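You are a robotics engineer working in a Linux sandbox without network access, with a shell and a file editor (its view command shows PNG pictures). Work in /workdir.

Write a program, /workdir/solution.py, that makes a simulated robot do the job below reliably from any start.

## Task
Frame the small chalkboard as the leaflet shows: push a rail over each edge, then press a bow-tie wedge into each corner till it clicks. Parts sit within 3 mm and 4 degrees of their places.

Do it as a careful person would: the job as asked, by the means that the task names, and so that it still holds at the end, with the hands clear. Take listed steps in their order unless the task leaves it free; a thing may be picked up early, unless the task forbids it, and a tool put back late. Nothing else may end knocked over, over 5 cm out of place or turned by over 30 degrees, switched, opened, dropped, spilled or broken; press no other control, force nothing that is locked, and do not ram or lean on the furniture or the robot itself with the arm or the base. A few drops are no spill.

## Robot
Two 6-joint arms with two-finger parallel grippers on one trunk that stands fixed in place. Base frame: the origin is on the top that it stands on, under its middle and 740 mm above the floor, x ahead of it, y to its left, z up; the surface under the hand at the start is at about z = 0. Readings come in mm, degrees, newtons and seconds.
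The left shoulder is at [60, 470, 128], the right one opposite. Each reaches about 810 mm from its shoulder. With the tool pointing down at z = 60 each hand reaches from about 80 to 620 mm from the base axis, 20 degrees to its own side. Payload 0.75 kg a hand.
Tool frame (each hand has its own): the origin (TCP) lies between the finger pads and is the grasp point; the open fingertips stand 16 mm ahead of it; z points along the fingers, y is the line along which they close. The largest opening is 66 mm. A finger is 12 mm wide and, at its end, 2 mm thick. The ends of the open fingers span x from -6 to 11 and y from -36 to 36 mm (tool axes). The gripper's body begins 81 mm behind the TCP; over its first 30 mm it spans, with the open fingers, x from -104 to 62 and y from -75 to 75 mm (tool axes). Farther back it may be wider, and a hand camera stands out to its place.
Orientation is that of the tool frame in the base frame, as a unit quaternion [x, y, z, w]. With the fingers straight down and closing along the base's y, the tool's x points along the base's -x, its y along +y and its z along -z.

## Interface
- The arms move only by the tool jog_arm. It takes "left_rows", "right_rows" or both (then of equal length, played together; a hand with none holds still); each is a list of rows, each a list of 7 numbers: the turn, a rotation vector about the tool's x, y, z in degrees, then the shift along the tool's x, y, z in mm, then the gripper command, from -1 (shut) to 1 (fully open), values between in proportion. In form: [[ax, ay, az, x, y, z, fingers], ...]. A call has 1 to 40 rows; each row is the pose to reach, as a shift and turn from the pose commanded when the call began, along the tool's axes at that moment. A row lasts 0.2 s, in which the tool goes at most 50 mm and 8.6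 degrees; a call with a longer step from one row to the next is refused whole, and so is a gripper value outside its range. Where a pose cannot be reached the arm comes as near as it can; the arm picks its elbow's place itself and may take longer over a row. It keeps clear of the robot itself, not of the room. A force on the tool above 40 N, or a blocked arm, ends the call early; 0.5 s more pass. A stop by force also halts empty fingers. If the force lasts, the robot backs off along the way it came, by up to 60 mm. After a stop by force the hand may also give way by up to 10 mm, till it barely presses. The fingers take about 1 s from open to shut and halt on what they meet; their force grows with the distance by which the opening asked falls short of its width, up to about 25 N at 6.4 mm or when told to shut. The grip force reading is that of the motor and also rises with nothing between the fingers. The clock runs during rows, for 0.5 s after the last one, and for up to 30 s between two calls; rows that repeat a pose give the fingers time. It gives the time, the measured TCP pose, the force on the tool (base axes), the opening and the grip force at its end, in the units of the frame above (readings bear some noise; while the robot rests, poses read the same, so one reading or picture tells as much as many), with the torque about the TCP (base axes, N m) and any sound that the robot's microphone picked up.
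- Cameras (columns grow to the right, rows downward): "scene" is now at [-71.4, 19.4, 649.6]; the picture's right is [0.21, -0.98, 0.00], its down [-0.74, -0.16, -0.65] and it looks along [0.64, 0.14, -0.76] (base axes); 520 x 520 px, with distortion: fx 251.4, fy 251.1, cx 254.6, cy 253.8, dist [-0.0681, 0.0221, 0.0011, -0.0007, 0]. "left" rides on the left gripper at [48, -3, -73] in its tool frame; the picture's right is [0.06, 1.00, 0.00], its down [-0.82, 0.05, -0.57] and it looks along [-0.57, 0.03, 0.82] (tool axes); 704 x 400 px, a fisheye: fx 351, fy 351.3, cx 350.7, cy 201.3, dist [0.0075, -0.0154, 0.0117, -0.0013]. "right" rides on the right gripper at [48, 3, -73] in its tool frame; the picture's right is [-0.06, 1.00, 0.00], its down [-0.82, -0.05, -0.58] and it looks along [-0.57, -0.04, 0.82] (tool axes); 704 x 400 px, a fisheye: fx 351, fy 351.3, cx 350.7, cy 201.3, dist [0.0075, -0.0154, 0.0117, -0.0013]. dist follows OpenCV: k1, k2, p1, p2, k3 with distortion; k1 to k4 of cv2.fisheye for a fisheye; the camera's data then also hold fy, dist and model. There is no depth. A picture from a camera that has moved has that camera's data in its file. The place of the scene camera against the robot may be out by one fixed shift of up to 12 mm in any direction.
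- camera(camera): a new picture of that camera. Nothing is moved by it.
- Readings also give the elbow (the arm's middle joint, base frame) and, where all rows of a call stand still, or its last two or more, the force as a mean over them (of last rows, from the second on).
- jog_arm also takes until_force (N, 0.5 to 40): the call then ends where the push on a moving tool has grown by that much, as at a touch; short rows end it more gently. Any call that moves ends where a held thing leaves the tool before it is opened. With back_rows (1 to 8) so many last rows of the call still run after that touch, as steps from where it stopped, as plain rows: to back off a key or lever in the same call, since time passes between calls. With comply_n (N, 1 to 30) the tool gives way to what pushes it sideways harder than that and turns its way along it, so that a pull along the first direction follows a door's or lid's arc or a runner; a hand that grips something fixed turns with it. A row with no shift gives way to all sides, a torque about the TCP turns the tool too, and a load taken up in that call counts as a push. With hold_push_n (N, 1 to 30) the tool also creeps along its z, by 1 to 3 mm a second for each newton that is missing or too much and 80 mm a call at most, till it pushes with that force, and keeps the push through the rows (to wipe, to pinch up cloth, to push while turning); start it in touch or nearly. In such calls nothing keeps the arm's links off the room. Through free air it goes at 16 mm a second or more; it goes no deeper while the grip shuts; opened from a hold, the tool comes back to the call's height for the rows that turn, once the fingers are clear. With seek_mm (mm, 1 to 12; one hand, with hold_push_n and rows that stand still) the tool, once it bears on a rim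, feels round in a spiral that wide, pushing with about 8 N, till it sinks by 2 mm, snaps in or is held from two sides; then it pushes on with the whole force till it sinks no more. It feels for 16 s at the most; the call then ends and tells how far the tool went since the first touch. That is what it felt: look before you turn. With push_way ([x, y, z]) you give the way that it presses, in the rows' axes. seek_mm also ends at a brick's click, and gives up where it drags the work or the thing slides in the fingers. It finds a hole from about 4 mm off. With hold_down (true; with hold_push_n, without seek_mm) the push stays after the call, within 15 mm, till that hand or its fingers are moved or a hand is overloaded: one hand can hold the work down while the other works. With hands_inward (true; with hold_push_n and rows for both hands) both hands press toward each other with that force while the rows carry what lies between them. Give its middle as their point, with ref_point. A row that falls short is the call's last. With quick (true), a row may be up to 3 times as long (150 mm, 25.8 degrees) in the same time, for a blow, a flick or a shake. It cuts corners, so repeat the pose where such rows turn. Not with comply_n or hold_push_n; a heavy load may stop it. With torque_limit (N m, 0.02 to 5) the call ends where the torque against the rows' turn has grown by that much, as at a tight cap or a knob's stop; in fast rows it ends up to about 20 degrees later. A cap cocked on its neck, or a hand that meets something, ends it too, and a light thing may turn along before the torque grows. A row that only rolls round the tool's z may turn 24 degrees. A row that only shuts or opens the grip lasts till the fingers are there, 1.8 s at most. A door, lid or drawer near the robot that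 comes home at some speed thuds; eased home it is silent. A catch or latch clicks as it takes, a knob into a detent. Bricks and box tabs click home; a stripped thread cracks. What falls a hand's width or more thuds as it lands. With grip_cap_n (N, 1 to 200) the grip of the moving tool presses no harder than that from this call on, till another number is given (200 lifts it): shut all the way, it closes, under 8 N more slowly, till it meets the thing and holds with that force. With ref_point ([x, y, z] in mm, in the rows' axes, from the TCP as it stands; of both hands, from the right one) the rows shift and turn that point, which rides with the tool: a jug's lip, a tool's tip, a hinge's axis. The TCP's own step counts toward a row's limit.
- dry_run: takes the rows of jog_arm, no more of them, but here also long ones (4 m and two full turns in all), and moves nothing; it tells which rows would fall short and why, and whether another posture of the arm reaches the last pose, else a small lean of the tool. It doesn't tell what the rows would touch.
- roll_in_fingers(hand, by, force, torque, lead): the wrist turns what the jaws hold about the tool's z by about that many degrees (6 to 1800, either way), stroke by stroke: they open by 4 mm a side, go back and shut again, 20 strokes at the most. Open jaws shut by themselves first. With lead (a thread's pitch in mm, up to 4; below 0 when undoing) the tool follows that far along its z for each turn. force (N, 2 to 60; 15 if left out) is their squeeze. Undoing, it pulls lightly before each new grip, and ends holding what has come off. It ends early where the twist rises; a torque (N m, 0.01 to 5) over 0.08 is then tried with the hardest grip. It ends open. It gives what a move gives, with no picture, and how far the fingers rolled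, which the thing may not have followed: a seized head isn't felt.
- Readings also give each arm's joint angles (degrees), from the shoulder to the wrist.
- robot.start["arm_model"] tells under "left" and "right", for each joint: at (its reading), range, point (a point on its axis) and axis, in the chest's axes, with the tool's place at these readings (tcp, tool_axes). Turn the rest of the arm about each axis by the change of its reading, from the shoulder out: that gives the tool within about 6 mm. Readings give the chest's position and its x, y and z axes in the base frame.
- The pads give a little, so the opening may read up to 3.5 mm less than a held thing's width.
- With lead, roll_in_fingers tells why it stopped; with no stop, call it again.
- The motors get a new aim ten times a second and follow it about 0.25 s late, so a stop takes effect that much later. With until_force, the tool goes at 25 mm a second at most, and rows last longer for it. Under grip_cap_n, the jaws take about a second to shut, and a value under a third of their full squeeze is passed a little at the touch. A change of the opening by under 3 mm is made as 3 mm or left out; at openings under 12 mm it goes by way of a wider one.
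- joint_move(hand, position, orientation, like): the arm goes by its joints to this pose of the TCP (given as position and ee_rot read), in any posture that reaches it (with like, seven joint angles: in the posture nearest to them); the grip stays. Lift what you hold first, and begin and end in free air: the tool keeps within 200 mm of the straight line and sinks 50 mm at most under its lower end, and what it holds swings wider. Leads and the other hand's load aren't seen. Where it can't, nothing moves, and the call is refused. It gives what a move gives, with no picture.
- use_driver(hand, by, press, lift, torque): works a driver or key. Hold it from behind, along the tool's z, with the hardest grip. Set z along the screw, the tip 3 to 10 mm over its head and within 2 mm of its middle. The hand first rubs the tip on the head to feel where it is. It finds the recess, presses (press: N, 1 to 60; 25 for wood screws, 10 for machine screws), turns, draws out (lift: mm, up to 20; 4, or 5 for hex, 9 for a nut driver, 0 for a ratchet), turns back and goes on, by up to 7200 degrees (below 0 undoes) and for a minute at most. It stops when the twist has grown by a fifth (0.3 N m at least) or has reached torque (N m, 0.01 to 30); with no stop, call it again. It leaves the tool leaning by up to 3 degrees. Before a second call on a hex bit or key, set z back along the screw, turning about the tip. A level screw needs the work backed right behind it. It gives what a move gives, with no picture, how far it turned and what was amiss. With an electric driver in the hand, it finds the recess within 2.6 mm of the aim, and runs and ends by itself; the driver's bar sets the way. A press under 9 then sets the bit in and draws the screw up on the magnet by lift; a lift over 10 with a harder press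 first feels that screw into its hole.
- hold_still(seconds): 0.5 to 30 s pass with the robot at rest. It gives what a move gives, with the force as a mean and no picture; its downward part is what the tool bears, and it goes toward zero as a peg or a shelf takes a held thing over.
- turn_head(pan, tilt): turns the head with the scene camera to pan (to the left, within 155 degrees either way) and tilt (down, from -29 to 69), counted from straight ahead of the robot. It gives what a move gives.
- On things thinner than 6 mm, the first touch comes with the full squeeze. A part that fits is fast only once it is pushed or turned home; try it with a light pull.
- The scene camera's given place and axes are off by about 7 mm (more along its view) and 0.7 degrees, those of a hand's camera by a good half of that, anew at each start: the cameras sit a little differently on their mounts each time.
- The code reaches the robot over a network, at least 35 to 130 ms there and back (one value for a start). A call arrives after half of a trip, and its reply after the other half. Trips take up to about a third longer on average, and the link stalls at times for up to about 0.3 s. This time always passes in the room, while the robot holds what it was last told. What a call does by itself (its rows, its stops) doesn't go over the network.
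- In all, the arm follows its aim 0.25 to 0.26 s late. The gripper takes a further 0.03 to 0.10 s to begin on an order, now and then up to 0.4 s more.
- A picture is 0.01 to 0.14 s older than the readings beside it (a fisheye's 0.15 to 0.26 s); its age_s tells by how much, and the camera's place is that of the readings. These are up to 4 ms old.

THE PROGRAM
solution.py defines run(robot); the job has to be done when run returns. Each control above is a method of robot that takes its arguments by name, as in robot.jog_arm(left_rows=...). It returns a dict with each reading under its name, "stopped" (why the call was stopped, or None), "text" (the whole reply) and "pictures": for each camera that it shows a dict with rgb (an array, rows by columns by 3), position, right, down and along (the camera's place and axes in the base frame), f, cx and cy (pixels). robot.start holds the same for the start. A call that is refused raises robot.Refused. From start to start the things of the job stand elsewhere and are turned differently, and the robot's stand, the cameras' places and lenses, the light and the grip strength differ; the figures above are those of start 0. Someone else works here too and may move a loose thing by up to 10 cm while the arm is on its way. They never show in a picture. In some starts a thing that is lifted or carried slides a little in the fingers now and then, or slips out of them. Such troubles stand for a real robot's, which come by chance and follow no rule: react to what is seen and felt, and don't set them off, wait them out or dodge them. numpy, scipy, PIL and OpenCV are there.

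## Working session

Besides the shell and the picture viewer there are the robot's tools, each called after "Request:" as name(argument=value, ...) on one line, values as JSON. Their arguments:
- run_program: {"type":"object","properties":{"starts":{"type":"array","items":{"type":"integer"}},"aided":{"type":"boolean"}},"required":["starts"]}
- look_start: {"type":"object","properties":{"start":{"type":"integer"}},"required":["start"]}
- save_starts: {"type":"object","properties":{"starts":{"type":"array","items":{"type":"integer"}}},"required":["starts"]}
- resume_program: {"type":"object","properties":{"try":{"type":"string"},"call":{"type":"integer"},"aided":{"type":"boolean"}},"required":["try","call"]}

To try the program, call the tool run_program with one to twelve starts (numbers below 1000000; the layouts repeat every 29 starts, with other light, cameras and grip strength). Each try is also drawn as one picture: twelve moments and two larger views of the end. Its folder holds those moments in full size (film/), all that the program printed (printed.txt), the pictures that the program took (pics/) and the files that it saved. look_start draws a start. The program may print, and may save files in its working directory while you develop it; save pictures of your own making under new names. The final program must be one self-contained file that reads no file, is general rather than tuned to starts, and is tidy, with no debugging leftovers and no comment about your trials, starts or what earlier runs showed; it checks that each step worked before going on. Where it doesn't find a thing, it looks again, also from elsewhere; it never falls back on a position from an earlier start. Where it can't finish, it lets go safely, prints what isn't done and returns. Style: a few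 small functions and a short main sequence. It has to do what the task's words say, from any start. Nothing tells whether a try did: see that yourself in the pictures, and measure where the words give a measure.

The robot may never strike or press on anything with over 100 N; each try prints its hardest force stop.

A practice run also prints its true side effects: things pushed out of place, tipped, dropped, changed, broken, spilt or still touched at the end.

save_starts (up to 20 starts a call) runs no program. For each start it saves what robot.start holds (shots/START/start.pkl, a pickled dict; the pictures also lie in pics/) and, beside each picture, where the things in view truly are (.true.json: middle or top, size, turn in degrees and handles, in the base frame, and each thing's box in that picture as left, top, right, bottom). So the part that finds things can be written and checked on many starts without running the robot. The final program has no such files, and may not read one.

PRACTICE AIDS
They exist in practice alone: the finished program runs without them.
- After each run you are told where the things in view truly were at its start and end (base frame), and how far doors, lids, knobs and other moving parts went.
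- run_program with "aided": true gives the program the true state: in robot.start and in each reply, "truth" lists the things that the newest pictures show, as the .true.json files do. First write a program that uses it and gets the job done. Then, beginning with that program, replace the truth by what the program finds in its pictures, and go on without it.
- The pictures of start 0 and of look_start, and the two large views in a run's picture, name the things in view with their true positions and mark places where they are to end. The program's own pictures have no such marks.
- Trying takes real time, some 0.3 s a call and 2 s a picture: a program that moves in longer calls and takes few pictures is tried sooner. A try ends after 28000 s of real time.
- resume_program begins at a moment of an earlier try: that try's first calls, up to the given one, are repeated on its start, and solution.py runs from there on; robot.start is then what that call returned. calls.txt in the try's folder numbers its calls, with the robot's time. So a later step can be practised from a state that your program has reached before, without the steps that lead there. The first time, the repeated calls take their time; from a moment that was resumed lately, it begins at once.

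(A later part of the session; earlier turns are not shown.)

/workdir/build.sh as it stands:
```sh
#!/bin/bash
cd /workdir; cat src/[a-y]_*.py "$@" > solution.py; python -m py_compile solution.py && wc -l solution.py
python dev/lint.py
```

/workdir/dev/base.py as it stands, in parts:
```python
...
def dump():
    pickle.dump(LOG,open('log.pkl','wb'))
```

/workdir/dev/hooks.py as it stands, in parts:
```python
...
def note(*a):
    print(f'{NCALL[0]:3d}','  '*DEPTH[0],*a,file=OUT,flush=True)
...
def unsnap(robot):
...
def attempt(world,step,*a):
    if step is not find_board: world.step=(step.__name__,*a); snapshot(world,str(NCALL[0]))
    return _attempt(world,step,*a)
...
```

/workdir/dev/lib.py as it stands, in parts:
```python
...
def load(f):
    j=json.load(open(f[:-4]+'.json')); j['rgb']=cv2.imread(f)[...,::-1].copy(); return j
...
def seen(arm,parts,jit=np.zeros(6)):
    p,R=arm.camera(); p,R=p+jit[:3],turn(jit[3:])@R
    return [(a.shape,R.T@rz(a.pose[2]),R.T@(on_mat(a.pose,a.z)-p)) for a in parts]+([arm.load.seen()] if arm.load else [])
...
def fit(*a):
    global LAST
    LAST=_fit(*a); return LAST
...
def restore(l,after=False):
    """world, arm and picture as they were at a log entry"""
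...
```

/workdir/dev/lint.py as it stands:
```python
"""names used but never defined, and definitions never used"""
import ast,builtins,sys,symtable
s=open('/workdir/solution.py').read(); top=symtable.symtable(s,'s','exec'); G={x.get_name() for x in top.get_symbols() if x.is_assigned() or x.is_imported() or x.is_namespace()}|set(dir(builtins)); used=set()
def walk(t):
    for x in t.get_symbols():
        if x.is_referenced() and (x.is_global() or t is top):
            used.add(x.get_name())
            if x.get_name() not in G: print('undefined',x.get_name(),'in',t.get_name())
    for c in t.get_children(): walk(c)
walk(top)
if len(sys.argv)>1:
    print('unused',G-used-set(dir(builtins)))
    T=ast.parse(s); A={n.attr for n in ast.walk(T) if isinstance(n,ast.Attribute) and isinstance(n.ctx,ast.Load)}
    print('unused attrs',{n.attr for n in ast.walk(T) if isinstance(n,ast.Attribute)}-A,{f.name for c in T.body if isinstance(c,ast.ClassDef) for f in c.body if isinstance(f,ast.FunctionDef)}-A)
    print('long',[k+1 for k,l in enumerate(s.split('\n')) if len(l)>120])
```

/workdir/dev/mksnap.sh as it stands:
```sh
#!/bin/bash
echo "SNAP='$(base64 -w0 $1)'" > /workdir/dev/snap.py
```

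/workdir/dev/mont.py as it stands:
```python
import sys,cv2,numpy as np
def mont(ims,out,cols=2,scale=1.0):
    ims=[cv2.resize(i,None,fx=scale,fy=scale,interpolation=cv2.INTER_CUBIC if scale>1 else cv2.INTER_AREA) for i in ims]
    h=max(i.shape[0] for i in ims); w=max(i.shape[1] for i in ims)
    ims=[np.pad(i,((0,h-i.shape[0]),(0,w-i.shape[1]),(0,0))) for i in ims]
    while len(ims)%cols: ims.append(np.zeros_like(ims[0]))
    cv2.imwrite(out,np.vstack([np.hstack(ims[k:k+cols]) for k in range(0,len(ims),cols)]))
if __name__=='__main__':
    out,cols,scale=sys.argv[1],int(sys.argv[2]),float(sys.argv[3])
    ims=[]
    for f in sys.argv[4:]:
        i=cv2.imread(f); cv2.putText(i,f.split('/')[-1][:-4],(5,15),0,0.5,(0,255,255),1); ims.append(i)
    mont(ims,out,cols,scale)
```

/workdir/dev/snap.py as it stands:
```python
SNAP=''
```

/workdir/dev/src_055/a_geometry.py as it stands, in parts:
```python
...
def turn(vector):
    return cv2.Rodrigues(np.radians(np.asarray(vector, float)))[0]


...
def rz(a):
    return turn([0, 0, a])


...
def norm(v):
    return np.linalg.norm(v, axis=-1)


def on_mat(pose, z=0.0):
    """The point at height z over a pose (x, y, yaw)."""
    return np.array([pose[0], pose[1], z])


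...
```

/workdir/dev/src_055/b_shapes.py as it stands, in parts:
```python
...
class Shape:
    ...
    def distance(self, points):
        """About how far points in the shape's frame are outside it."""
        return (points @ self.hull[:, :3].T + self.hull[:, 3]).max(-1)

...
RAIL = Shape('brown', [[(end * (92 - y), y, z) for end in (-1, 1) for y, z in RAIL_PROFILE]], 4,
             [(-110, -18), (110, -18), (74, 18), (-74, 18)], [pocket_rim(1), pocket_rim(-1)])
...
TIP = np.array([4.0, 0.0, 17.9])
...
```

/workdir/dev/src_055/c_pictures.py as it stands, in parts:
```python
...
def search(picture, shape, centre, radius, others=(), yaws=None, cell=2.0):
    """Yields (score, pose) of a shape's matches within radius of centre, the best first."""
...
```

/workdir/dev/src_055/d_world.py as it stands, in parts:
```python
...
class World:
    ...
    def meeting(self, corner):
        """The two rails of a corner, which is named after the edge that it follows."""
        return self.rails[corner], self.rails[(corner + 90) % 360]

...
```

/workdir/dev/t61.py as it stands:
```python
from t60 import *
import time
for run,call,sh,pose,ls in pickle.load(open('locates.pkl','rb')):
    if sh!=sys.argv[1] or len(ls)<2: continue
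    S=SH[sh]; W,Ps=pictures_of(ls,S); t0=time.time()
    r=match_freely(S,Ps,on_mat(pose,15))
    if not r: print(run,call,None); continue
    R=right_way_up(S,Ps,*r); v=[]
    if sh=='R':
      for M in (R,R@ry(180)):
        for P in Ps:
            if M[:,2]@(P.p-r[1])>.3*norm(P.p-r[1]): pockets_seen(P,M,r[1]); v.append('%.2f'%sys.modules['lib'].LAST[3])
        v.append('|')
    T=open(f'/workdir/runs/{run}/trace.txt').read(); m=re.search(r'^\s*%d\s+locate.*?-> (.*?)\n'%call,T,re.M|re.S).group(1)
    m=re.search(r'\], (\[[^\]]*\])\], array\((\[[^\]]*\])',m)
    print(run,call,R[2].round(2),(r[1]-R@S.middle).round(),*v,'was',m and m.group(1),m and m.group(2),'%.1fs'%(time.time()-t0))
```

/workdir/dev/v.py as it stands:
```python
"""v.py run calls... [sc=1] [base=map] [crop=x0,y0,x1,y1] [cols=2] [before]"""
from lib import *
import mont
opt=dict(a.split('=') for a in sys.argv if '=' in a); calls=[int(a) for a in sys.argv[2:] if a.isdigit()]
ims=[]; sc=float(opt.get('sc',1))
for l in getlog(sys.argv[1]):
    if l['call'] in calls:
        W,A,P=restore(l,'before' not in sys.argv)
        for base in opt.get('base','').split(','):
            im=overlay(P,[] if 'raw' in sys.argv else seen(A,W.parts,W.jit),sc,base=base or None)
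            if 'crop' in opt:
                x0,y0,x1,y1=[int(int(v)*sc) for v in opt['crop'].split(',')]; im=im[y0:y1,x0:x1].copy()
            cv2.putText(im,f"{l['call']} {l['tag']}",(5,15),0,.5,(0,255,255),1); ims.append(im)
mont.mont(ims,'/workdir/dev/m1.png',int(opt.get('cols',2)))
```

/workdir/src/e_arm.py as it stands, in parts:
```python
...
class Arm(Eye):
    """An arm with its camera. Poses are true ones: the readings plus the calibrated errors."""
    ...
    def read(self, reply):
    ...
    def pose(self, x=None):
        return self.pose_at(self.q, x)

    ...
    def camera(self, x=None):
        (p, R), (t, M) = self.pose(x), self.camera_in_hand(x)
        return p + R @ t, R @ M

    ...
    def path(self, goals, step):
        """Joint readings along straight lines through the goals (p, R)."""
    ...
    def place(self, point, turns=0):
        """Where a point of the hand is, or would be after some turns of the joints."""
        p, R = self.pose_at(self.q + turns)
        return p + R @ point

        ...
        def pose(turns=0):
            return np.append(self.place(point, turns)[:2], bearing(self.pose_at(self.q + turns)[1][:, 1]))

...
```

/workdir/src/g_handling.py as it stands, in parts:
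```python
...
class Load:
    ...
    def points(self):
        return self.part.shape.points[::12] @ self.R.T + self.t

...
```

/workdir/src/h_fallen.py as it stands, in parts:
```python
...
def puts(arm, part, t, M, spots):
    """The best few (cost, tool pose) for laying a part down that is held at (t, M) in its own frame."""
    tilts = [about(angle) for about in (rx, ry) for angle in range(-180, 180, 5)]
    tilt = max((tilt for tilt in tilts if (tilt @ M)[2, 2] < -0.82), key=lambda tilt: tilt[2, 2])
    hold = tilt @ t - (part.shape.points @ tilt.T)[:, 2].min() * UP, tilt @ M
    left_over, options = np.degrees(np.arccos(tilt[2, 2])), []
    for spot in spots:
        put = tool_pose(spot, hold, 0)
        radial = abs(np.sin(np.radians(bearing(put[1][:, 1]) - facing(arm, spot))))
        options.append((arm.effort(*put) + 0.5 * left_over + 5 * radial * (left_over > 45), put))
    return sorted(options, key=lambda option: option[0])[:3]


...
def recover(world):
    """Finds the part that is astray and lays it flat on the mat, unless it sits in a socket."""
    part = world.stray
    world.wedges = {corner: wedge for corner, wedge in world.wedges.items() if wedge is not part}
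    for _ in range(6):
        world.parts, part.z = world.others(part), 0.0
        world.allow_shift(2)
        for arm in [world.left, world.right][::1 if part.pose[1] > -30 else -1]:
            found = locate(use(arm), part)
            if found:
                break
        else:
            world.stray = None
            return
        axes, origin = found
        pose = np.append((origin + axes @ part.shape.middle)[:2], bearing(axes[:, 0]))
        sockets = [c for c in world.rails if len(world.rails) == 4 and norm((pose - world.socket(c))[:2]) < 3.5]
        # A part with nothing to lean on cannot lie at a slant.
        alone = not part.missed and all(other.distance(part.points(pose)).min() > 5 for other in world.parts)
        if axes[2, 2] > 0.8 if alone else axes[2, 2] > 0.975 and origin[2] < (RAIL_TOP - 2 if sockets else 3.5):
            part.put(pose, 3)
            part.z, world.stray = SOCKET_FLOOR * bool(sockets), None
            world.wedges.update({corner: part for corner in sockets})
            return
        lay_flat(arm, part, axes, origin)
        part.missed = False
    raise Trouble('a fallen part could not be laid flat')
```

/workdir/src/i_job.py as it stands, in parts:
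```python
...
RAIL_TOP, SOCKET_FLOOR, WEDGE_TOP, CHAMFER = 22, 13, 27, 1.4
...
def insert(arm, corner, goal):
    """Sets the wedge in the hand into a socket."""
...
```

```bash
cd /workdir; python - <<'E'
import sys; sys.path.insert(0,'dev'); from sub import *
sub('src/h_fallen.py',"    tilt = max((tilt for tilt in tilts if (tilt @ M)[2, 2] < -0.82), key=lambda tilt: tilt[2, 2])\n",
"    tilt = max(tilts, key=lambda tilt: ((tilt @ M)[2, 2] < -0.82, tilt[2, 2]))\n")
sub('src/h_fallen.py',"""        alone = not part.missed and all(other.distance(part.points(pose)).min() > 5 for other in world.parts)
        if axes[2, 2] > 0.8 if alone else axes[2, 2] > 0.975 and origin[2] < (RAIL_TOP - 2 if sockets else 3.5):
""","""        alone = all(other.distance(part.points(pose)).min() > 5 for other in world.parts)
        flat = axes[2, 2] > 0.8 if alone else axes[2, 2] > 0.975 and origin[2] < (RAIL_TOP - 2 if sockets else 3.5)
        if flat and (sockets or not part.missed):
""")
E
cd dev; python t61.py W | cut -c1-150
```

```text
038_start5 564 [-0.08  0.99  0.1 ] [198. -15.  10.] was [0.08, -0.99, 0.06] [198.85, -15.25,   9.29] 1.2s
038_start5 591 [ 0.07 -0.08  0.99] [202. -13.   1.] was [0.04, -0.07, 1.0] [201.53, -12.96,   0.38] 1.2s
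038_start9 875 [0.02 0.03 1.  ] [200. -42.   0.] was [-0.02, -0.03, 1.0] [199.93, -41.33,   0.06] 1.2s
039_start0 289 [-0.11  0.64  0.76] [268.  35.  20.] was [-0.17, 0.58, 0.8] [267.67,  35.13,  21.09] 1.2s
039_start0 314 [-0.07 -0.18  0.98] [201. -14.   1.] was [-0.08, -0.2, 0.98] [200.82, -13.87,   0.73] 1.2s
039_start0 562 [ 0.13 -0.08  0.99] [200. -13.  -1.] was [-0.03, -0.11, 0.99] [200.27, -14.05,  -0.36] 1.2s
039_start0 647 [0.21 0.27 0.94] [459.  34.  17.] was [-0.23, -0.17, 0.96] [457.66,  34.8 ,  17.38] 1.2s
039_start0 698 [-0.05 -0.01  1.  ] [459.  36.  16.] was [-0.1, -0.03, 0.99] [458.23,  35.75,  16.37] 1.1s
039_start0 743 [-0.01 -0.36  0.93] [462.  33.  18.] was [-0.29, -0.3, 0.91] [459.28,  32.15,  17.43] 1.1s
039_start0 794 [0.17 0.44 0.88] [461.  32.  17.] was [0.24, 0.18, 0.95] [459.05,  32.98,  17.01] 1.1s
039_start0 818 [-0.18 -0.4   0.9 ] [459.  24.  17.] was [-0.02, -0.35, 0.94] [459.23,  25.4 ,  16.89] 1.1s
039_start0 842 [0.06 0.01 1.  ] [200.  -6.   1.] was [-0.08, 0.02, 1.0] [199.78,  -6.28,   0.64] 1.1s
039_start4 691 [0.2  0.31 0.93] [ 179. -142.   -4.] was [0.21, 0.33, 0.92] [ 179.22, -142.07,   -2.16] 1.1s
039_start4 719 [ 0.27 -0.24  0.93] [204.  17.  -2.] was [-0.0, -0.2, 0.98] [203.12,  15.41,  -2.45] 1.1s
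043_start13 650 [0.13 0.32 0.94] [ 282. -137.   -3.] was [0.05, 0.31, 0.95] [ 281.46, -137.12,   -2.75] 1.1s
055_start24 465 [-0.03  0.03  1.  ] [510. 506.  -1.] was [0.02, 0.03, 1.0] [510.37, 507.08,  -1.48] 1.1s
055_start27 307 [-0.03 -0.1   0.99] [287.  58.  23.] was [-0.0, -0.09, 1.0] [286.63,  57.62,  21.97] 1.1s
055_start27 332 [-0.02 -0.13  0.99] [200.  53.   2.] was [-0.06, -0.06, 1.0] [199.83,  52.64,   0.49] 1.1s
055_start27 512 [0.01 0.85 0.53] [453. 209.  24.] was [-0.01, -0.47, 0.88] [460.08, 215.55,  21.62] 1.2s
055_start27 538 [ 0.   -0.18  0.98] [195. -14.   1.] was [0.01, -0.01, 1.0] [194.09, -13.27,   1.08] 1.2s
055_start27 661 [0.   0.7  0.72] [460. 216.  19.] was [-0.02, -0.63, 0.78] [460.  , 216.3 ,  17.77] 1.1s
055_start27 687 [0.02 0.27 0.96] [199. -14.   3.] was [0.01, 0.28, 0.96] [198.54, -14.  ,   1.9 ] 1.1s
055_start27 813 [-0.05  0.73  0.68] [464. 214.  19.] was [0.05, -0.63, 0.77] [463.86, 213.69,  18.02] 1.2s
055_start27 840 [-0.03  0.25  0.97] [199. -14.   2.] was [0.02, 0.24, 0.97] [198.69, -13.16,   1.83] 1.1s
055_start27 960 [0.01 0.76 0.65] [468. 211.  18.] was [-0.05, -0.68, 0.73] [467.86, 210.99,  18.24] 1.2s
055_start27 986 [0.01 0.29 0.96] [196. -14.   2.] was [-0.03, -0.22, 0.97] [196.44, -13.19,   2.25] 1.2s
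055_start27 1049 [0.01 0.78 0.62] [468. 211.  19.] was [-0.06, -0.79, 0.61] [468.31, 211.47,  18.72] 1.2s
055_start27 1074 [-0.05 -0.25  0.97] [196. -14.   3.] was [-0.05, -0.25, 0.97] [196.18, -14.31,   2.32] 1.2s
055_start27 1100 [-0.03  0.22  0.98] [200. -12.   2.] was [-0.0, 0.25, 0.97] [199.59, -11.92,   1.79] 1.2s
055_start27 1126 [-0.04  0.26  0.96] [196. -14.   3.] was [-0.02, 0.25, 0.97] [196.42, -13.33,   1.7 ] 1.2s
055_start27 1152 [-0.    0.28  0.96] [197. -13.   2.] was [0.01, 0.28, 0.96] [197.09, -13.07,   1.57] 1.2s
055_start27 1178 [-0.03  0.28  0.96] [196. -15.   2.] was [-0.02, 0.23, 0.97] [195.78, -14.19,   2.  ] 1.3s
055_start27 1206 [-0.03  0.3   0.95] [197. -12.   2.] was [-0.04, 0.26, 0.96] [197.43, -11.9 ,   1.36] 1.4s
055_start27 1232 [-0.01  0.28  0.96] [196. -14.   2.] was [0.01, 0.27, 0.96] [196.26, -14.35,   1.06] 1.3s
055_start27 1259 [-0.02  0.25  0.97] [197. -14.   2.] was [-0.04, 0.29, 0.96] [197.19, -14.37,   1.56] 1.2s
055_start27 1285 [-0.04  0.28  0.96] [197. -13.   2.] was [-0.02, 0.29, 0.96] [196.29, -13.27,   1.42] 1.1s
055_start27 1311 [-0.03  0.24  0.97] [198. -14.   1.] was [0.01, 0.25, 0.97] [197.76, -12.77,   1.74] 1.1s
055_start27 1337 [-0.01  0.24  0.97] [196. -13.   1.] was [-0.02, 0.26, 0.97] [196.32, -12.71,   1.54] 1.2s
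055_start27 1365 [-0.02  0.27  0.96] [198. -13.   2.] was [0.0, 0.29, 0.96] [197.52, -13.19,   1.28] 1.3s
055_start27 1391 [-0.01  0.28  0.96] [197. -13.   1.] was [-0.02, 0.25, 0.97] [196.82, -12.88,   0.8 ] 1.2s
055_start27 1418 [-0.02  0.26  0.97] [197. -14.   1.] was [-0.02, 0.27, 0.96] [197.18, -13.71,   1.27] 1.2s
055_start27 1445 [0.   0.26 0.97] [195. -15.   2.] was [0.0, 0.25, 0.97] [195.45, -14.59,   0.88] 1.2s
055_start27 1471 [-0.02  0.32  0.95] [197. -13.   2.] was [0.02, 0.28, 0.96] [196.78, -11.81,   1.19] 1.2s
055_start27 1497 [0.01 0.29 0.96] [198. -13.   2.] was [0.04, 0.24, 0.97] [198.15, -12.56,   1.52] 1.2s
058_start56 399 [0.18 0.38 0.91] [391. 543.  -1.] was [0.15, 0.38, 0.91] [390.98, 542.42,  -0.72] 1.1s
058_start56 468 [0.06 0.08 1.  ] [291. 374.  -2.] was [0.11, 0.12, 0.99] [291.33, 374.67,  -1.98] 1.1s
058_start56 504 [-0.16 -0.68  0.71] [286.  37.  21.] was [-0.15, -0.71, 0.69] [286.3 ,  36.97,  20.56] 1.2s
058_start56 532 [0.1  0.04 0.99] [200.  54.   2.] was [-0.03, 0.0, 1.0] [199.97,  53.61,   0.96] 1.1s
058_start56 804 [ 0.08 -0.62  0.78] [463. 222.  18.] was [-0.05, 0.61, 0.79] [462.85, 221.19,  17.47] 1.1s
058_start56 829 [-0.04  0.23  0.97] [200. -13.   2.] was [0.03, 0.29, 0.96] [199.74, -13.22,   1.28] 1.2s
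058_start56 954 [-0.03  0.64  0.77] [466. 221.  18.] was [0.02, -0.62, 0.78] [465.53, 221.09,  17.08] 1.2s
058_start56 980 [-0.1   0.32  0.94] [197. -16.   3.] was [0.01, 0.28, 0.96] [196.72, -15.12,   2.04] 1.2s
058_start56 1090 [0.02 0.65 0.76] [468. 220.  18.] was [-0.03, -0.61, 0.79] [467.36, 219.83,  17.38] 1.2s
058_start56 1116 [0.02 0.35 0.94] [198. -14.   3.] was [0.03, 0.24, 0.97] [199.26, -13.07,   1.75] 1.2s
058_start57 576 [ 0.05 -0.17  0.98] [229.  87.  -2.] was [0.0, 0.04, 1.0] [227.16,  85.56,  -1.12] 1.1s
```

```bash
cd /workdir; grep -n "!!\|SNAP\|locate\|lay_flat\|-> (\[\[\|sink\|bow\|press\|#" runs/058_start56/trace.txt | grep -v "!! fit_wedge\|!! insert\|!! recover" | cut -d: -f2- | cut -c1-250 | sed -n '5,70p'
```

```text
265  SNAP 265
287      sink left [ 9.35 -0.06 25.27] [279.59  34.92  20.6 ]
305        . bow [-0.2 -0.2 28.0] F1 [-0.0 -0.5 26.9] F2 [-0.1 -0.5 24.7] F1 [-0.0 -0.7 23.6] F3 [-0.0 -0.8 23.6] F5 [-0.0 -0.8 23.6] F4 [-0.0 -0.8 23.5] F7 [0.1 -0.8 23.5] F9 [-0.1 -1.1 23.1] F8 [-0.1 -1.2 22.7] F11 s[0.0 -1.4 22.3] F12 n 11
310      sink left [ 8.54 -0.07 24.54] [279.78  35.25  20.6 ]
331        . bow [-0.1 -0.8 30.5] F1 [-0.2 -0.2 29.2] F2 [-0.2 -0.4 27.7] F1 [-0.1 -0.9 27.2] F2 [-0.1 -0.0 24.3] F2 [0.0 -0.2 23.6] F2 [0.1 -0.2 23.6] F4 [0.1 -0.2 23.6] F4 [0.2 -0.2 23.6] F6 [0.2 -0.3 23.6] F11 n 10
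336      sink left [ 8.4  -0.03 24.62] [280.45  35.48  20.6 ]
356        . bow [0.3 -0.3 33.4] F0 [0.3 -0.2 32.6] F2 [0.5 -0.2 30.7] F0 [0.3 -0.0 29.1] F-0 [0.3 -0.1 28.5] F1 [0.6 -0.7 27.5] F2 [0.3 -0.2 23.2] F3 [0.3 -0.2 23.2] F8 [0.3 -0.1 23.2] F4 [0.3 -0.1 23.2] F6 [0.3 -0.2 23.1] F11 n 11
361      sink left [ 8.27 -0.04 24.67] [279.32  34.17  20.6 ]
387        . bow [0.6 -1.0 28.1] F3 [0.1 -0.4 27.6] F3 [0.1 0.1 27.4] F3 [0.0 -0.0 27.3] F5 [-0.5 -1.1 26.2] F5 [-0.8 -1.6 25.7] F5 [-0.9 -1.4 24.2] F6 [-1.0 -1.4 24.1] F7 [-1.1 -1.5 23.8] F9 [-1.0 -1.7 23.3] F9 [-1.5 -2.3 21.9] F11 s[-1.2 -2.2 21.1]
391        !! carry Trouble('a part slipped in the fingers')
399    locate left W[399.61 530.24  42.4 ]
409     -> ([[0.79, -0.6, 0.12], [0.59, 0.7, -0.39], [0.15, 0.38, 0.91]], array([390.98, 542.42,  -0.72])) 1.5s
466          # stopped in row 8 (left hand): the held thing left the tool; the commanded pose is now the measured one []
466        !! set_down Trouble('a part slipped out of the fingers')
466      !! fetch Trouble('a part slipped out of the fingers')
468    locate left W[295.44 372.17  -0.23]
479     -> ([[0.67, -0.74, 0.01], [0.74, 0.66, -0.16], [0.11, 0.12, 0.99]], array([291.33, 374.67,  -1.98])) 1.6s
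501      sink left [ 3.91 -0.12 24.51] [281.68  35.3   20.6 ]
502          # stopped in row 5 (left hand): the held thing left the tool; the commanded pose is now the measured one []
502        !! sink Trouble('a part slipped out of the fingers')
504    locate left W[286.84  31.31 -45.63]
515     -> ([[-0.58, -0.5, -0.64], [0.8, -0.5, -0.34], [-0.15, -0.71, 0.69]], array([286.3 ,  36.97,  20.56])) 1.4s
515    lay_flat left W[286.71  31.27 -45.63] y-54l9s-45 [286.3   36.97  20.56]
532    locate left W[199.72  53.22   0.12]
543     -> ([[-1.0, -0.0, -0.03], [0.0, -1.0, 0.0], [-0.03, 0.0, 1.0]], array([199.97,  53.61,   0.96])) 1.3s
590      sink left [ 4.82 -0.02 25.59] [281.43  35.72  20.6 ]
613        . bow [0.0 -0.1 33.6] F-0 [-0.1 -0.3 33.0] F1 [0.0 -0.4 31.1] F2 [0.2 -0.5 30.7] F3 [-0.1 0.5 27.8] F2 [-0.2 0.2 25.7] F1 [-0.2 -0.3 24.4] F3 [-0.2 -0.5 21.0] F1 [-0.3 -0.6 19.9] F1 [-0.3 -0.8 18.5] F0 [-0.4 -0.9 17.3] F2 [-0.2 -0.7 16.0] 
616    press  270
636        #  ['heard: snap']
636      . bow [0.2 -0.6 38.5] F2 [0.2 -0.4 38.3] F3 [0.1 -0.2 34.1] F1 [0.1 -0.3 32.4] F1 [-0.2 0.5 27.3] F-0 [-0.1 0.3 27.1] F2 [0.2 -0.1 26.2] F3 [0.3 -0.2 26.1] F5 [0.3 -0.5 26.0] F9 [0.2 -0.8 26.1] F9 [0.1 -0.9 25.1] F11 n 11
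638  SNAP 638
660      sink left [ 3.65  0.02 25.31] [460.62  38.36  20.6 ]
691        . bow [0.4 -0.5 27.7] F2 [-0.2 0.0 25.3] F0 [0.5 -0.9 24.7] F1 [0.0 -0.7 20.6] F-0 [0.3 -0.6 19.5] F1 [0.3 -0.8 19.4] F4 [0.3 -0.8 19.4] F2 [0.3 -0.9 19.3] F11 s[0.4 -0.8 19.3] F9 [0.6 -1.1 19.3] F5 [0.6 -1.1 19.2] F10 s[0.5 -1.4 12.4] F8 
694    press  0
718        #  ['heard: snap']
718      . bow [0.6 -0.9 25.8] F2 [0.5 -1.2 24.3] F4 [0.4 -1.2 24.2] F3 [0.8 -1.6 24.0] F11 [1.1 -1.6 24.1] F7 [1.5 -2.0 24.0] F15 [1.6 -2.0 24.0] F11 [1.6 -2.1 24.0] F14 [1.7 -2.3 23.6] F16 [1.8 -2.4 23.5] F19 [1.8 -2.5 23.5] F20 [1.9 -2.8 22.6] F18
720  SNAP 720
743      sink left [-0.14 -0.01 23.91] [459.92 217.46  20.6 ]
767        . bow [-0.5 0.1 28.9] F1 [-0.6 0.2 28.3] F2 [0.1 0.1 27.1] F1 [-0.5 0.4 24.1] F1 [-0.6 0.6 22.9] F2 [-0.1 -0.0 22.6] F1 [0.4 0.1 20.9] F1 [0.3 0.4 20.4] F2 [0.2 0.3 20.0] F5 s[0.7 0.9 20.0] F9 [0.8 0.8 19.9] F12 s[0.8 1.2 19.9] F13 n 15
772      sink left [-0.61 -0.12 24.83] [460.49 217.26  20.6 ]
795        . bow [0.3 0.3 26.0] F0 [0.3 0.4 25.8] F2 [-0.1 0.9 23.1] F0 [-0.2 0.8 22.1] F1 [0.4 0.2 21.5] F2 [0.2 0.7 18.9] F2 [0.2 0.7 18.9] F6 s[0.9 0.8 19.1] F4 [1.0 0.7 19.1] F6 s[1.0 0.6 19.0] F9 [1.1 0.7 19.1] F8 s[1.3 0.7 19.0] F11 n 17
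798    press  90
802        !! look Trouble('a part is not where it was')
802      !! press Trouble('a part is not where it was')
804    locate left W[461.64 218.22 134.09]
815     -> ([[0.75, 0.54, -0.37], [-0.66, 0.58, -0.48], [-0.05, 0.61, 0.79]], array([462.85, 221.19,  17.47])) 1.3s
815    lay_flat left W[461.6  218.26 134.09] y139l3s37 [462.85 221.19  17.47]
829    locate left W[199.13 -11.91 -60.01]
840     -> ([[-0.54, -0.8, 0.26], [0.84, -0.52, 0.13], [0.03, 0.29, 0.96]], array([199.74, -13.22,   1.28])) 1.3s
882      sink left [ 0.32  0.02 20.09] [462.26 218.99  20.6 ]
899        . bow [-0.4 -0.0 32.5] F1 [-0.8 0.3 29.4] F-0 [0.2 -0.3 28.6] F1 [-1.0 0.3 26.1] F-1 [-1.0 0.2 26.0] F1 [-0.5 -0.0 25.8] F1 [-0.8 0.2 21.6] F1 [-0.7 0.1 21.3] F2 [-1.1 0.2 18.2] F2 [-1.1 0.2 18.0] F2 [-1.0 0.1 18.0] F6 n 11
902    press  90
925      . bow [-0.7 -1.1 30.9] F5 [-0.6 -1.1 30.9] F8 s[0.5 -1.8 30.7] F10 [0.5 -1.8 30.7] F9 s[0.1 -1.6 30.7] F9 [0.1 -1.6 30.6] F14 s[0.4 -1.8 30.5] F16 [0.5 -1.9 30.5] F15 s[0.7 -1.9 30.4] F19 [0.7 -1.9 30.5] F20 s[1.4 -2.3 30.4] F19 [1.5 -2.3 30
927    press  90
950      . bow [0.5 0.4 31.1] F3 [0.5 0.4 31.0] F7 [0.5 0.4 30.9] F8 s[0.6 0.3 30.8] F9 [0.6 0.3 30.8] F12 s[1.4 -0.1 30.6] F12 [1.4 -0.3 30.7] F16 s[1.5 -0.3 30.7] F17 [1.5 -0.3 30.7] F15 s[1.7 -0.4 30.6] F16 [1.8 -0.5 30.6] F19 s[1.9 -0.5 30.5] F21
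954    locate left W[459.29 216.74 137.65]
965     -> ([[-0.72, -0.55, -0.42], [0.69, -0.56, -0.46], [0.02, -0.62, 0.78]], array([465.53, 221.09,  17.08])) 1.3s
965    lay_flat left W[459.24 216.66 137.66] y-44l-1s-39 [465.53 221.09  17.08]
980    locate left W[198.68 -12.63 120.13]
991     -> ([[-0.52, -0.82, 0.25], [0.85, -0.5, 0.14], [0.01, 0.28, 0.96]], array([196.72, -15.12,   2.04])) 1.4s
1013      sink left [ 4.21 -0.02 20.65] [463.01 219.27  20.6 ]
1034        . bow [-0.3 -0.1 25.2] F1 [0.3 -0.6 24.9] F2 [0.1 -0.4 21.7] F0 [0.3 -0.5 20.8] F1 [-0.3 -0.3 18.9] F2 [-0.3 -0.3 18.8] F6 s[-0.3 -0.2 18.8] F8 [-0.1 -0.4 18.8] F4 [-0.1 -0.4 18.8] F7 s[1.4 -1.2 18.4] F7 [1.3 -1.1 18.4] F10 s[1.0 -0.9 18.
1037    press  90
1059      . bow [-1.2 0.3 30.8] F2 [-0.7 0.0 30.7] F3 [-0.8 -0.1 31.0] F8 [-0.7 -0.2 31.0] F11 s[-0.3 -0.3 30.9] F14 [-0.2 -0.4 30.9] F12 s[0.1 -0.5 30.7] F15 [0.2 -0.6 30.7] F19 s[0.4 -0.8 30.7] F18 [0.5 -0.8 30.7] F16 s[0.7 -0.9 30.7] F17 [0.9 -0.9
1061    press  90
1086      . bow [-0.0 -0.1 30.6] F12 s[0.1 -0.2 30.6] F12 [0.2 -0.2 30.7] F11 s[0.2 -0.2 30.6] F12 [0.2 -0.3 30.6] F16 s[0.7 -0.5 30.5] F16 [0.7 -0.5 30.6] F15 s[0.8 -0.5 30.6] F14 [0.8 -0.6 30.5] F18 s[1.1 -0.7 30.5] F19 [1.2 -0.8 30.5] F20 s[1.3 -1
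```

```bash
cd /workdir/dev; cat > t62.py <<'E'
from lib import *
import re
from multiprocessing import Pool
def one(d):
    T=open(d+'/trace.txt').read().split('\n'); out=[]
    L=pickle.load(open(d+'/log.pkl','rb')); by={l['call']:l for l in L}
    gaps=None
    for i,l in enumerate(T):
        if ' gaps ' in l and 'carry' in T[i-2]: gaps=int(l.split()[0])
        m=re.search(r'^\s*(\d+)\s+press\s+(\d+)',l)
        if not m or gaps is None: continue
        b=[x for x in T[i:i+12] if '. bow' in x][:1]
        if not b or not any('snap' in x for x in T[i:i+12]): continue
        v=[(float(z),float(F)) for z,F in re.findall(r' (\S+)\] F(\S+)',b[0])]
        zc=v[-2][0]
        e=by.get(gaps)
        if e is None: continue
        e['data']['rgb']=cv2.imdecode(e['data']['png'],1)[...,::-1].copy()
        W,A,P=restore(e); 
        W.x=e['x1'][:-6].copy()
        if 'load1' in e: A.load.R,A.load.t=e['load1'][1:]
        rails=[p for p in W.parts if p.shape is RAIL]; others=[p for p in W.parts if p.shape is not RAIL]
        p0,R0=A.camera()
        def placed(x):
            p,R=p0+x[:3],turn(x[3:6])@R0
            th=[(RAIL,R.T@rz(r.pose[2]+x[8+3*k]),R.T@(on_mat(r.pose[:2]+x[6+3*k:8+3*k])-p)) for k,r in enumerate(rails)]
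            return th+[(o.shape,R.T@rz(o.pose[2]),R.T@(on_mat(o.pose,o.z)-p)) for o in others]+[A.load.seen()]
        res=[]
        for js,ja in (3,.1),(3,.5):
            x,cov,share,_=fit(P,placed,np.zeros(18),np.diag([js]*3+[ja]*3+[1,1,.7]*4)**2,6,4)
            tip=A.place(TIP); dz=(x[:3]+np.cross(np.radians(x[3:6]),tip-p0))[2]
            res+=[dz,cov[2,2]**.5,x[3],x[4],share]
        out.append((d.split('/')[-1],int(m.group(2)),zc,*res,gaps))
    return out
if __name__=='__main__':
    R=sum(Pool(4).map(one,sorted(glob.glob('/workdir/runs/05[5-9]_start*'))[:] if 1 else []),[]) if False else None
    ds=[d for d in sorted(glob.glob('/workdir/runs/05[5-9]_start*')) if os.path.exists(d+'/log.pkl')]
    R=sum(Pool(4).map(one,ds),[])
    pickle.dump(R,open('h.pkl','wb'))
    A=np.array([r[1:] for r in R],float)
    for run in dict.fromkeys(r[0] for r in R):
        print(run,*['| %3d z%.1f %5.1f %5.1f'%(r[1],r[2],r[3],r[8]) for r in R if r[0]==run])
    print(np.corrcoef(A[:,1],A[:,2])[0,1],np.corrcoef(A[:,1],A[:,7])[0,1],A[:,1].std(),(A[:,1]+A[:,2]).std(),(A[:,1]+A[:,7]).std(),A[:,3].mean(),A[:,8].mean())
E
nproc; OMP_NUM_THREADS=1 python t62.py
```

```text
2
055_start17 | 270 z26.2   0.3   0.3 |   0 z25.6   1.1   1.0 |  90 z25.6   0.6   0.6 | 180 z25.8   0.1   0.0
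055_start18 | 270 z25.9  -0.1   0.8 |   0 z26.5  -0.4  -0.4 |  90 z27.0   0.5   0.6 | 180 z26.4   0.4   0.6
055_start19 | 270 z26.2   0.3   0.7 |   0 z25.8  -0.4  -0.5 |  90 z25.0   0.6   1.3 | 180 z25.9  -0.8  -0.4
055_start20 | 270 z25.7   0.1   1.5 |   0 z25.8   0.7   0.7 |  90 z25.8  -0.3  -0.3 | 180 z25.9  -0.0  -0.1
055_start22 | 270 z25.3  -0.4  -0.0 |   0 z25.4   0.6   0.6 |  90 z25.4   0.3   0.7 | 180 z25.7  -0.1   0.0
055_start23 | 270 z25.7  -0.2   0.2 |   0 z25.7   1.1   1.1 |  90 z26.0   0.4   0.1 | 180 z26.2  -0.4  -0.1
055_start24 | 270 z25.4  -0.3  -0.3 |   0 z25.5   1.6   1.4 |  90 z25.2  -0.0   0.5 | 180 z26.0  -0.1   0.1
055_start25 | 270 z26.0   0.4   0.9 |   0 z26.9   1.6   1.6 |  90 z27.5  -0.2   0.1 | 180 z26.8  -0.3   0.4
055_start27 | 270 z26.5  -0.2  -0.1 |   0 z24.7   2.0   2.0
057_start27 |  90 z23.8   0.4   0.3 | 180 z25.3   0.5   1.5
058_start37 | 270 z26.6   0.4   0.4 |   0 z27.3   0.4   0.3 |  90 z28.9  -0.3  -0.1 | 180 z27.2   0.0   0.6
058_start40 | 270 z26.0   0.1   1.0 |   0 z25.6   1.3   1.3 |  90 z25.9  -0.4   0.2 | 180 z25.7  -0.0   0.2
058_start43 | 270 z26.3  -0.2  -0.2 |   0 z26.2   1.6   1.6 |  90 z26.5   0.9   0.8 | 180 z26.6   0.5   0.9
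058_start44 | 270 z25.8  -0.6  -0.6 |   0 z25.3   1.0   1.0 |  90 z25.0   1.0   2.1 | 180 z25.4  -0.2   0.3
058_start50 | 270 z26.3   0.3   0.3 |   0 z26.5   1.3   1.3 |  90 z26.7   0.6   0.6 | 180 z26.2   0.7   1.2
058_start55 | 270 z24.9   0.4   0.7 |   0 z25.3  -0.2  -0.2 |  90 z26.2  -0.1   0.1 | 180 z25.8   0.2   0.2
058_start56 | 270 z26.1  -0.4  -0.1 |   0 z23.5   2.8   2.7 |  90 z23.1   0.1   1.4 | 180 z25.1   0.1   0.0
058_start57 | 270 z25.5   0.5   0.8 |   0 z25.8   2.0   2.0 |  90 z26.5   1.4   1.7 | 180 z25.8   0.9   1.4
-0.23921403962814122 -0.3103647681267055 0.8516153488648176 0.962917397689347 0.9234732001808156 0.9737398030733388 1.3114322252454176
```

```bash
cd /workdir; grep -v "\. move" runs/058_start56/trace.txt | sed -n '/^ *720  SNAP/,/^ *802 /p;/^ *87[0-9] .*grasp/,/^ *906 /p;/^ *100[0-9] .*grasp/,/^ *1014 /p;/^ *11[5-9][0-9] .*grasp/,/^ *12[6-9][0-9] /p' | grep -v "easiest\|detours\|->" | cut -c1-170 | head -70
```

```text
720  SNAP 720
720  fit_wedge  90
720    close_corner  90
724         gaps [ 4.05 -1.37 -0.35] [-0.37  1.72 -0.14] [-0.74 -0.86  0.77] [-1.19 -5.58 -0.29] share 0.92
724    survey 
727      board 0.52 [9. 3.] 0.1
727    fetch  W[408. -43.  12.] ([460.3  218.8  134.87] [460.3  218.8  314.87]) 16 (left)
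731      look left W[408. -43.  12.]
732        measure True [0.92 0.78] W[410.56 -44.2    5.69] jit 0.16 0.05
732      grasp left [409.68 -35.39  21.66] y96l-20s0 28 3
739      load [0.63 0.62] [-2.01 -0.08  3.87 -0.01 -0.94  0.  ] w 26.9
739    insert left 90 [460.3  218.8  134.87]
739      carry left [460.3  218.8  134.87] 22
742        load [0.76 0.67] [-1.48 -0.04  3.15 -0.   -0.4  -0.02] w 26.9
742         gaps [ 3.03 -1.35  0.2 ] [-1.87  1.04 -1.08] [-0.55 -0.94  1.29] [-0.82 -4.98 -0.41] share 0.96
743      sink left [-0.14 -0.01 23.91] [459.92 217.46  20.6 ]
751        . lined up 8 [-0.2 0.2 35.1]
757        . lined up 1 [0.1 0.0 27.3]
767        . bow [-0.5 0.1 28.9] F1 [-0.6 0.2 28.3] F2 [0.1 0.1 27.1] F1 [-0.5 0.4 24.1] F1 [-0.6 0.6 22.9] F2 [-0.1 -0.0 22.6] F1 [0.4 0.1 20.9] F1 [0.3 0.4 20.4] F2 [0.
769      carry left [459.92 217.46 134.86] 22
771        load [0.8  0.73] [-1.17 -0.12  2.67  0.02 -1.18 -0.04] w 26.9
771         gaps [ 3.04 -1.36  0.2 ] [-1.52  1.25 -0.88] [-0.76 -0.62  1.58] [-2.35 -5.61 -0.9 ] share 1.00
772      sink left [-0.61 -0.12 24.83] [460.49 217.26  20.6 ]
777        . lined up 5 [0.2 -0.2 33.5]
780        . lined up 1 [-0.1 0.2 32.3]
795        . bow [0.3 0.3 26.0] F0 [0.3 0.4 25.8] F2 [-0.1 0.9 23.1] F0 [-0.2 0.8 22.1] F1 [0.4 0.2 21.5] F2 [0.2 0.7 18.9] F2 [0.2 0.7 18.9] F6 s[0.9 0.8 19.1] F4 [1.0 0
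796      release left 13
798    press  90
801      look left W[461.64 218.22 134.09]
802        measure False [0.78 0.42] W[461.64 218.22 134.09] jit 0.16 0.07
873      grasp left [197.15 -14.87  22.4 ] y-149l0s0 28 3
879      load [1. 0.] [-1.68  0.05  1.45 -0.    0.03  0.01] w 26.9
879    insert left 90 [462.05 219.05 135.04]
879      carry left [462.05 219.05 135.04] 22
881        load [0.97 0.  ] [-0.08  0.03  0.14  0.01 -0.09 -0.01] w 26.9
881         gaps [ 0.52  0.53 -0.04] [0.36 0.59 0.76] [-1.15  0.21 -0.6 ] [-1.27  0.16 -0.12] share 0.97
882      sink left [ 0.32  0.02 20.09] [462.26 218.99  20.6 ]
886        . lined up 4 [-0.3 -0.0 32.5]
890        . lined up 2 [0.1 -0.3 28.9]
899        . bow [-0.4 -0.0 32.5] F1 [-0.8 0.3 29.4] F-0 [0.2 -0.3 28.6] F1 [-1.0 0.3 26.1] F-1 [-1.0 0.2 26.0] F1 [-0.5 -0.0 25.8] F1 [-0.8 0.2 21.6] F1 [-0.7 0.1 21.3] 
900      release left 13
902    press  90
905      look left W[460.84 219.4  134.76]
906        measure True [0.86 0.62] W[458.77 216.92 136.92] jit 0.12 0.03
1003      grasp left [194.1  -16.68  22.4 ] y-149l0s0 28 3
1010      load [0.77 0.  ] [-1.66  0.    1.33 -0.   -0.05  0.  ] w 26.9
1010    insert left 90 [462.95 219.07 135.08]
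1010      carry left [462.95 219.07 135.08] 22
1012        load [1. 1.] [-0.05 -0.02  0.03  0.   -0.29 -0.03] w 26.9
1012         gaps [ 1.46 -1.79  0.39] [ 0.19 -0.47  0.5 ] [-1.15  0.33 -1.26] [-2.19  0.61  0.37] share 0.93
1013      sink left [ 4.21 -0.02 20.65] [463.01 219.27  20.6 ]
1015        . lined up 2 [-0.1 0.2 32.0]
1018        . lined up 1 [-0.3 -0.0 28.6]
1022        . lined up 2 [-0.0 -0.0 25.0]
1034        . bow [-0.3 -0.1 25.2] F1 [0.3 -0.6 24.9] F2 [0.1 -0.4 21.7] F0 [0.3 -0.5 20.8] F1 [-0.3 -0.3 18.9] F2 [-0.3 -0.3 18.8] F6 s[-0.3 -0.2 18.8] F8 [-0.1 -0.4 18.
1035      release left 13
1037    press  90
1040      look left W[463.66 218.69 134.81]
1041        measure True [0.85 0.61] W[460.66 216.9  134.72] jit 0.15 0.05
1044      . lined up 1 [-0.7 -0.3 36.7]
1059      . bow [-1.2 0.3 30.8] F2 [-0.7 0.0 30.7] F3 [-0.8 -0.1 31.0] F8 [-0.7 -0.2 31.0] F11 s[-0.3 -0.3 30.9] F14 [-0.2 -0.4 30.9] F12 s[0.1 -0.5 30.7] F15 [0.2 -0.6 3
1061    press  90
1064      look left W[460.66 216.9  134.72]
1065        measure True [0.88 0.54] W[461.47 216.41 135.77] jit 0.15 0.04
1068      . lined up 1 [0.1 0.0 36.6]
1086      . bow [-0.0 -0.1 30.6] F12 s[0.1 -0.2 30.6] F12 [0.2 -0.2 30.7] F11 s[0.2 -0.2 30.6] F12 [0.2 -0.3 30.6] F16 s[0.7 -0.5 30.5] F16 [0.7 -0.5 30.6] F15 s[0.8 -0.5
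1088    !! fit_wedge Trouble('a wedge did not click')
1088  let_go right
1088  let_go left
1090  recover 
```

```bash
cd /workdir/dev; python v.py 58/56 742 771 881 1012 sc=4 crop=270,60,450,220 cols=2; cp m1.png m2.png; python v.py 58/56 742 771 881 1012 sc=4 crop=270,60,450,220 cols=2 raw; python -c "
import cv2,numpy as np
a,b=cv2.imread('m1.png'),cv2.imread('m2.png'); print(a.shape); cv2.imwrite('m1.png',cv2.resize(np.hstack([a,b]),None,fx=.68,fy=.68,interpolation=cv2.INTER_AREA))"
```

```text
(1280, 1440, 3)
```

View /workdir/dev/m1.png

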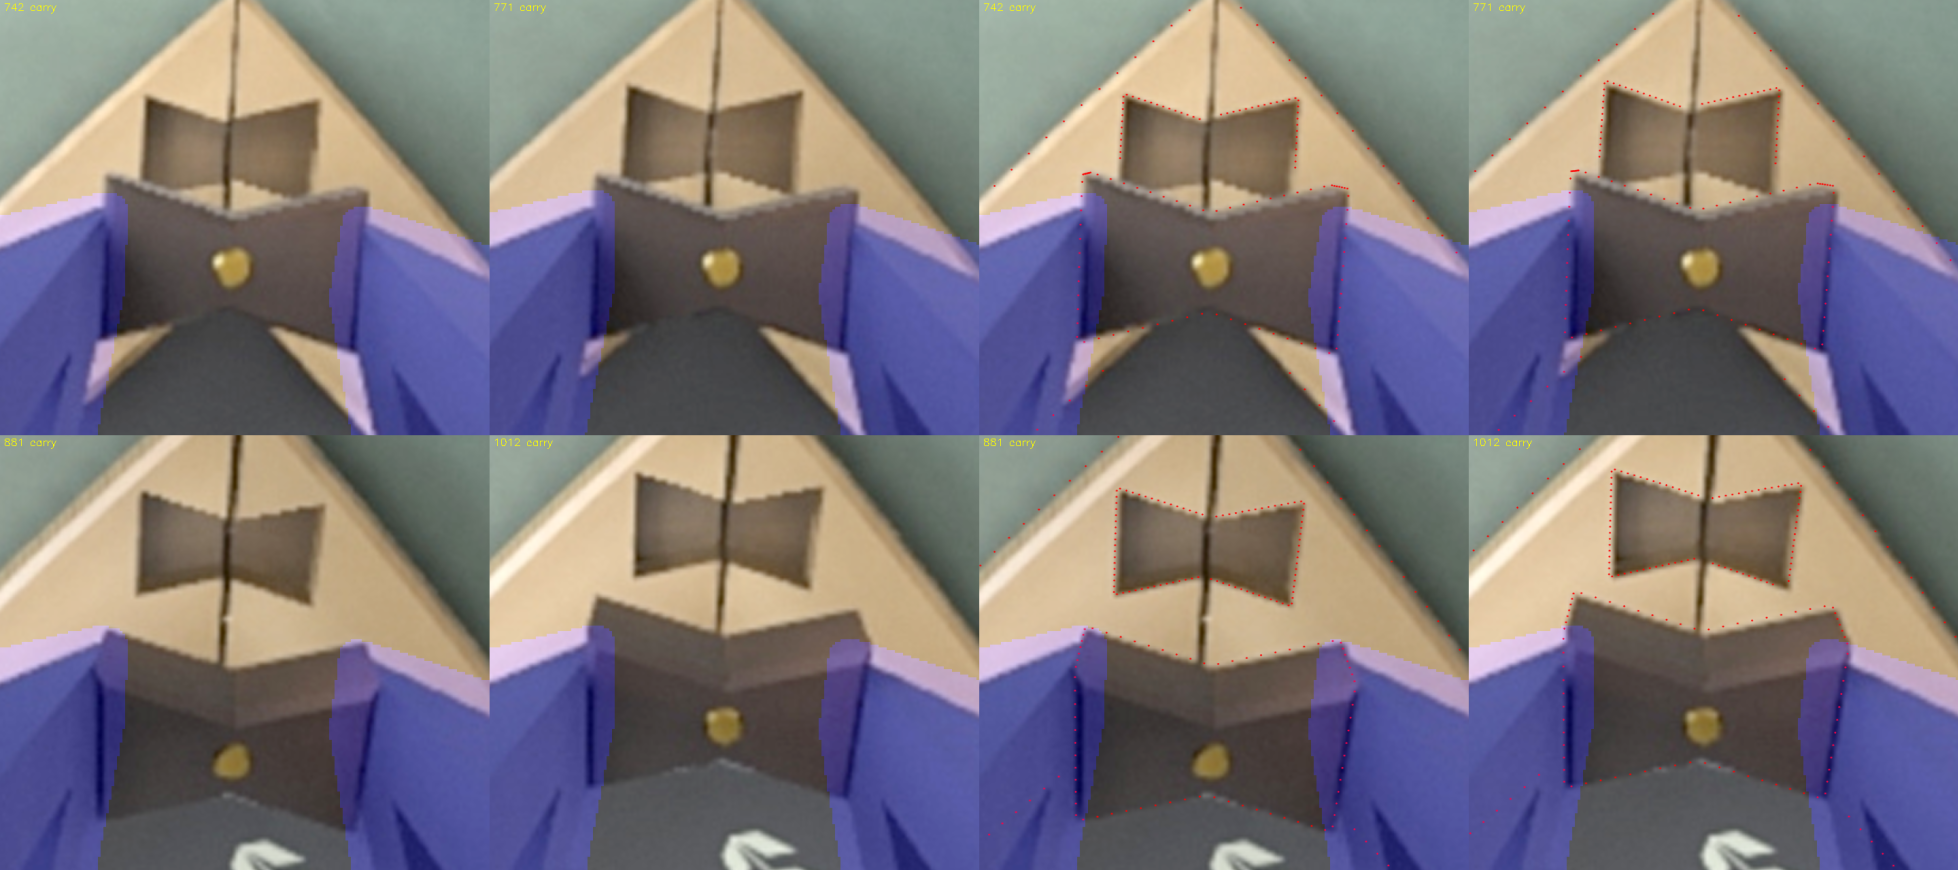

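```bash
cd /workdir; cat > dev/q.py <<'E'
def tell(arm,what):
    r=arm.robot.camera(camera='left'); p,R=arm.pose(); L=arm.load
    T=[t for t in r.get('truth',[]) if 'wedge' in t['name'] or 'rail' in t['name']]
    if L:
        mid=p+R@(L.t+L.R@L.part.shape.middle); t=min((t for t in T if 'wedge' in t['name']),key=lambda t:norm(t['centre']-mid))
        note('TRUTH',what,'believed',mid,'true',t['centre'],t['yaw'],t['tilt'],t['foot_top_z'],'d',t['centre']-mid,'F %.0f'%arm.force[2])
    if what=='start':
        for rail in arm.world.meeting(90):
            t=min((t for t in T if 'rail' in t['name']),key=lambda t:norm(t['centre'][:2]-rail.pose[:2])); note('TRUTH rail',rail.pose,t['centre'],t['yaw'])
_bow2=Arm.bow
def bow2(self,*a):
    for _ in _bow2(self,*a):
        if self.load: tell(self,'bow')
        yield
Arm.bow=bow2
_sink=sink
def sink(arm,*a):
    tell(arm,'start'); r=_sink(arm,*a); tell(arm,'end'); return r
_take=take
def take(arm,*a):
    _take(arm,*a); tell(arm,'taken')
def main(robot):
    world=unsnap(robot); attempt(world,globals()[world.step[0]],world.step[1])
E
dev/mksnap.sh runs/058_start56/720.snap; ./build.sh dev/hooks.py dev/snap.py dev/q.py
```

```text
1780 solution.py
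undefined LAST in fit
undefined LAST in measure
undefined LAST in ms
undefined LAST in lm
```

Request:
resume_program(try="058_start56", call=720, aided=true)

```text
start 56: the program ran to its end; ended at 1444 s after 86 calls; force stops 0; side effects: none; picture: runs/059_start56/film.png
truly, at the start (base frame, mm): grooved frame rail middle [313.0, 454.0, 11.0], turned 170.0 degrees; grooved frame rail middle [225.0, -17.0, 11.0], turned 10.0 degrees; grooved frame rail middle [425.0, -160.0, 11.0], turned 4.0 degrees; grooved frame rail middle [370.0, 354.0, 11.0], turned -173.0 degrees; bow-tie wedge middle [395.0, 529.0, 7.0], turned -3.0 degrees; bow-tie wedge middle [349.0, 272.0, 7.0], turned -153.0 degrees; bow-tie wedge middle [568.0, -222.0, 7.0], turned 13.0 degrees; bow-tie wedge middle [405.0, -45.0, 7.0], turned 141.0 degrees; small lettered chalkboard middle [360.0, 125.0, 8.0], turned -90.0 degrees; frame leaflet middle [616.0, 110.0, 133.0], turned -91.0 degrees; pumpkin rib middle [300.0, -349.0, 67.0], turned 90.0 degrees; pumpkin rib middle [365.0, -349.0, 67.0], turned 90.0 degrees; pumpkin rib middle [430.0, -349.0, 67.0], turned 90.0 degrees; lantern roof middle [285.0, 672.0, 34.0], turned -88.0 degrees
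truly, at the end (base frame, mm): grooved frame rail middle [364.0, 219.0, 11.0], turned 180.0 degrees; grooved frame rail middle [272.0, 127.0, 11.0], turned -90.0 degrees; grooved frame rail middle [365.0, 35.0, 11.0], turned 0.0 degrees; grooved frame rail middle [456.0, 127.0, 11.0], turned 90.0 degrees; bow-tie wedge middle [274.0, 37.0, 20.0], turned -90.0 degrees; bow-tie wedge middle [455.0, 37.0, 20.0], turned 0.0 degrees; bow-tie wedge middle [568.0, -222.0, 7.0], turned 13.0 degrees; bow-tie wedge middle [454.0, 217.0, 20.0], turned -90.0 degrees; small lettered chalkboard middle [364.0, 127.0, 8.0], turned -90.0 degrees; frame leaflet middle [616.0, 110.0, 133.0], turned -91.0 degrees; pumpkin rib middle [300.0, -349.0, 67.0], turned 90.0 degrees; pumpkin rib middle [365.0, -349.0, 67.0], turned 90.0 degrees; pumpkin rib middle [430.0, -349.0, 67.0], turned 90.0 degrees; slotted oak stand middle [365.0, -535.0, 64.0], turned -90.0 degrees; pumpkin leaflet middle [619.0, -535.0, 133.0], turned -90.0 degrees
cpu 3.4286411 calls 806 pics 5
```

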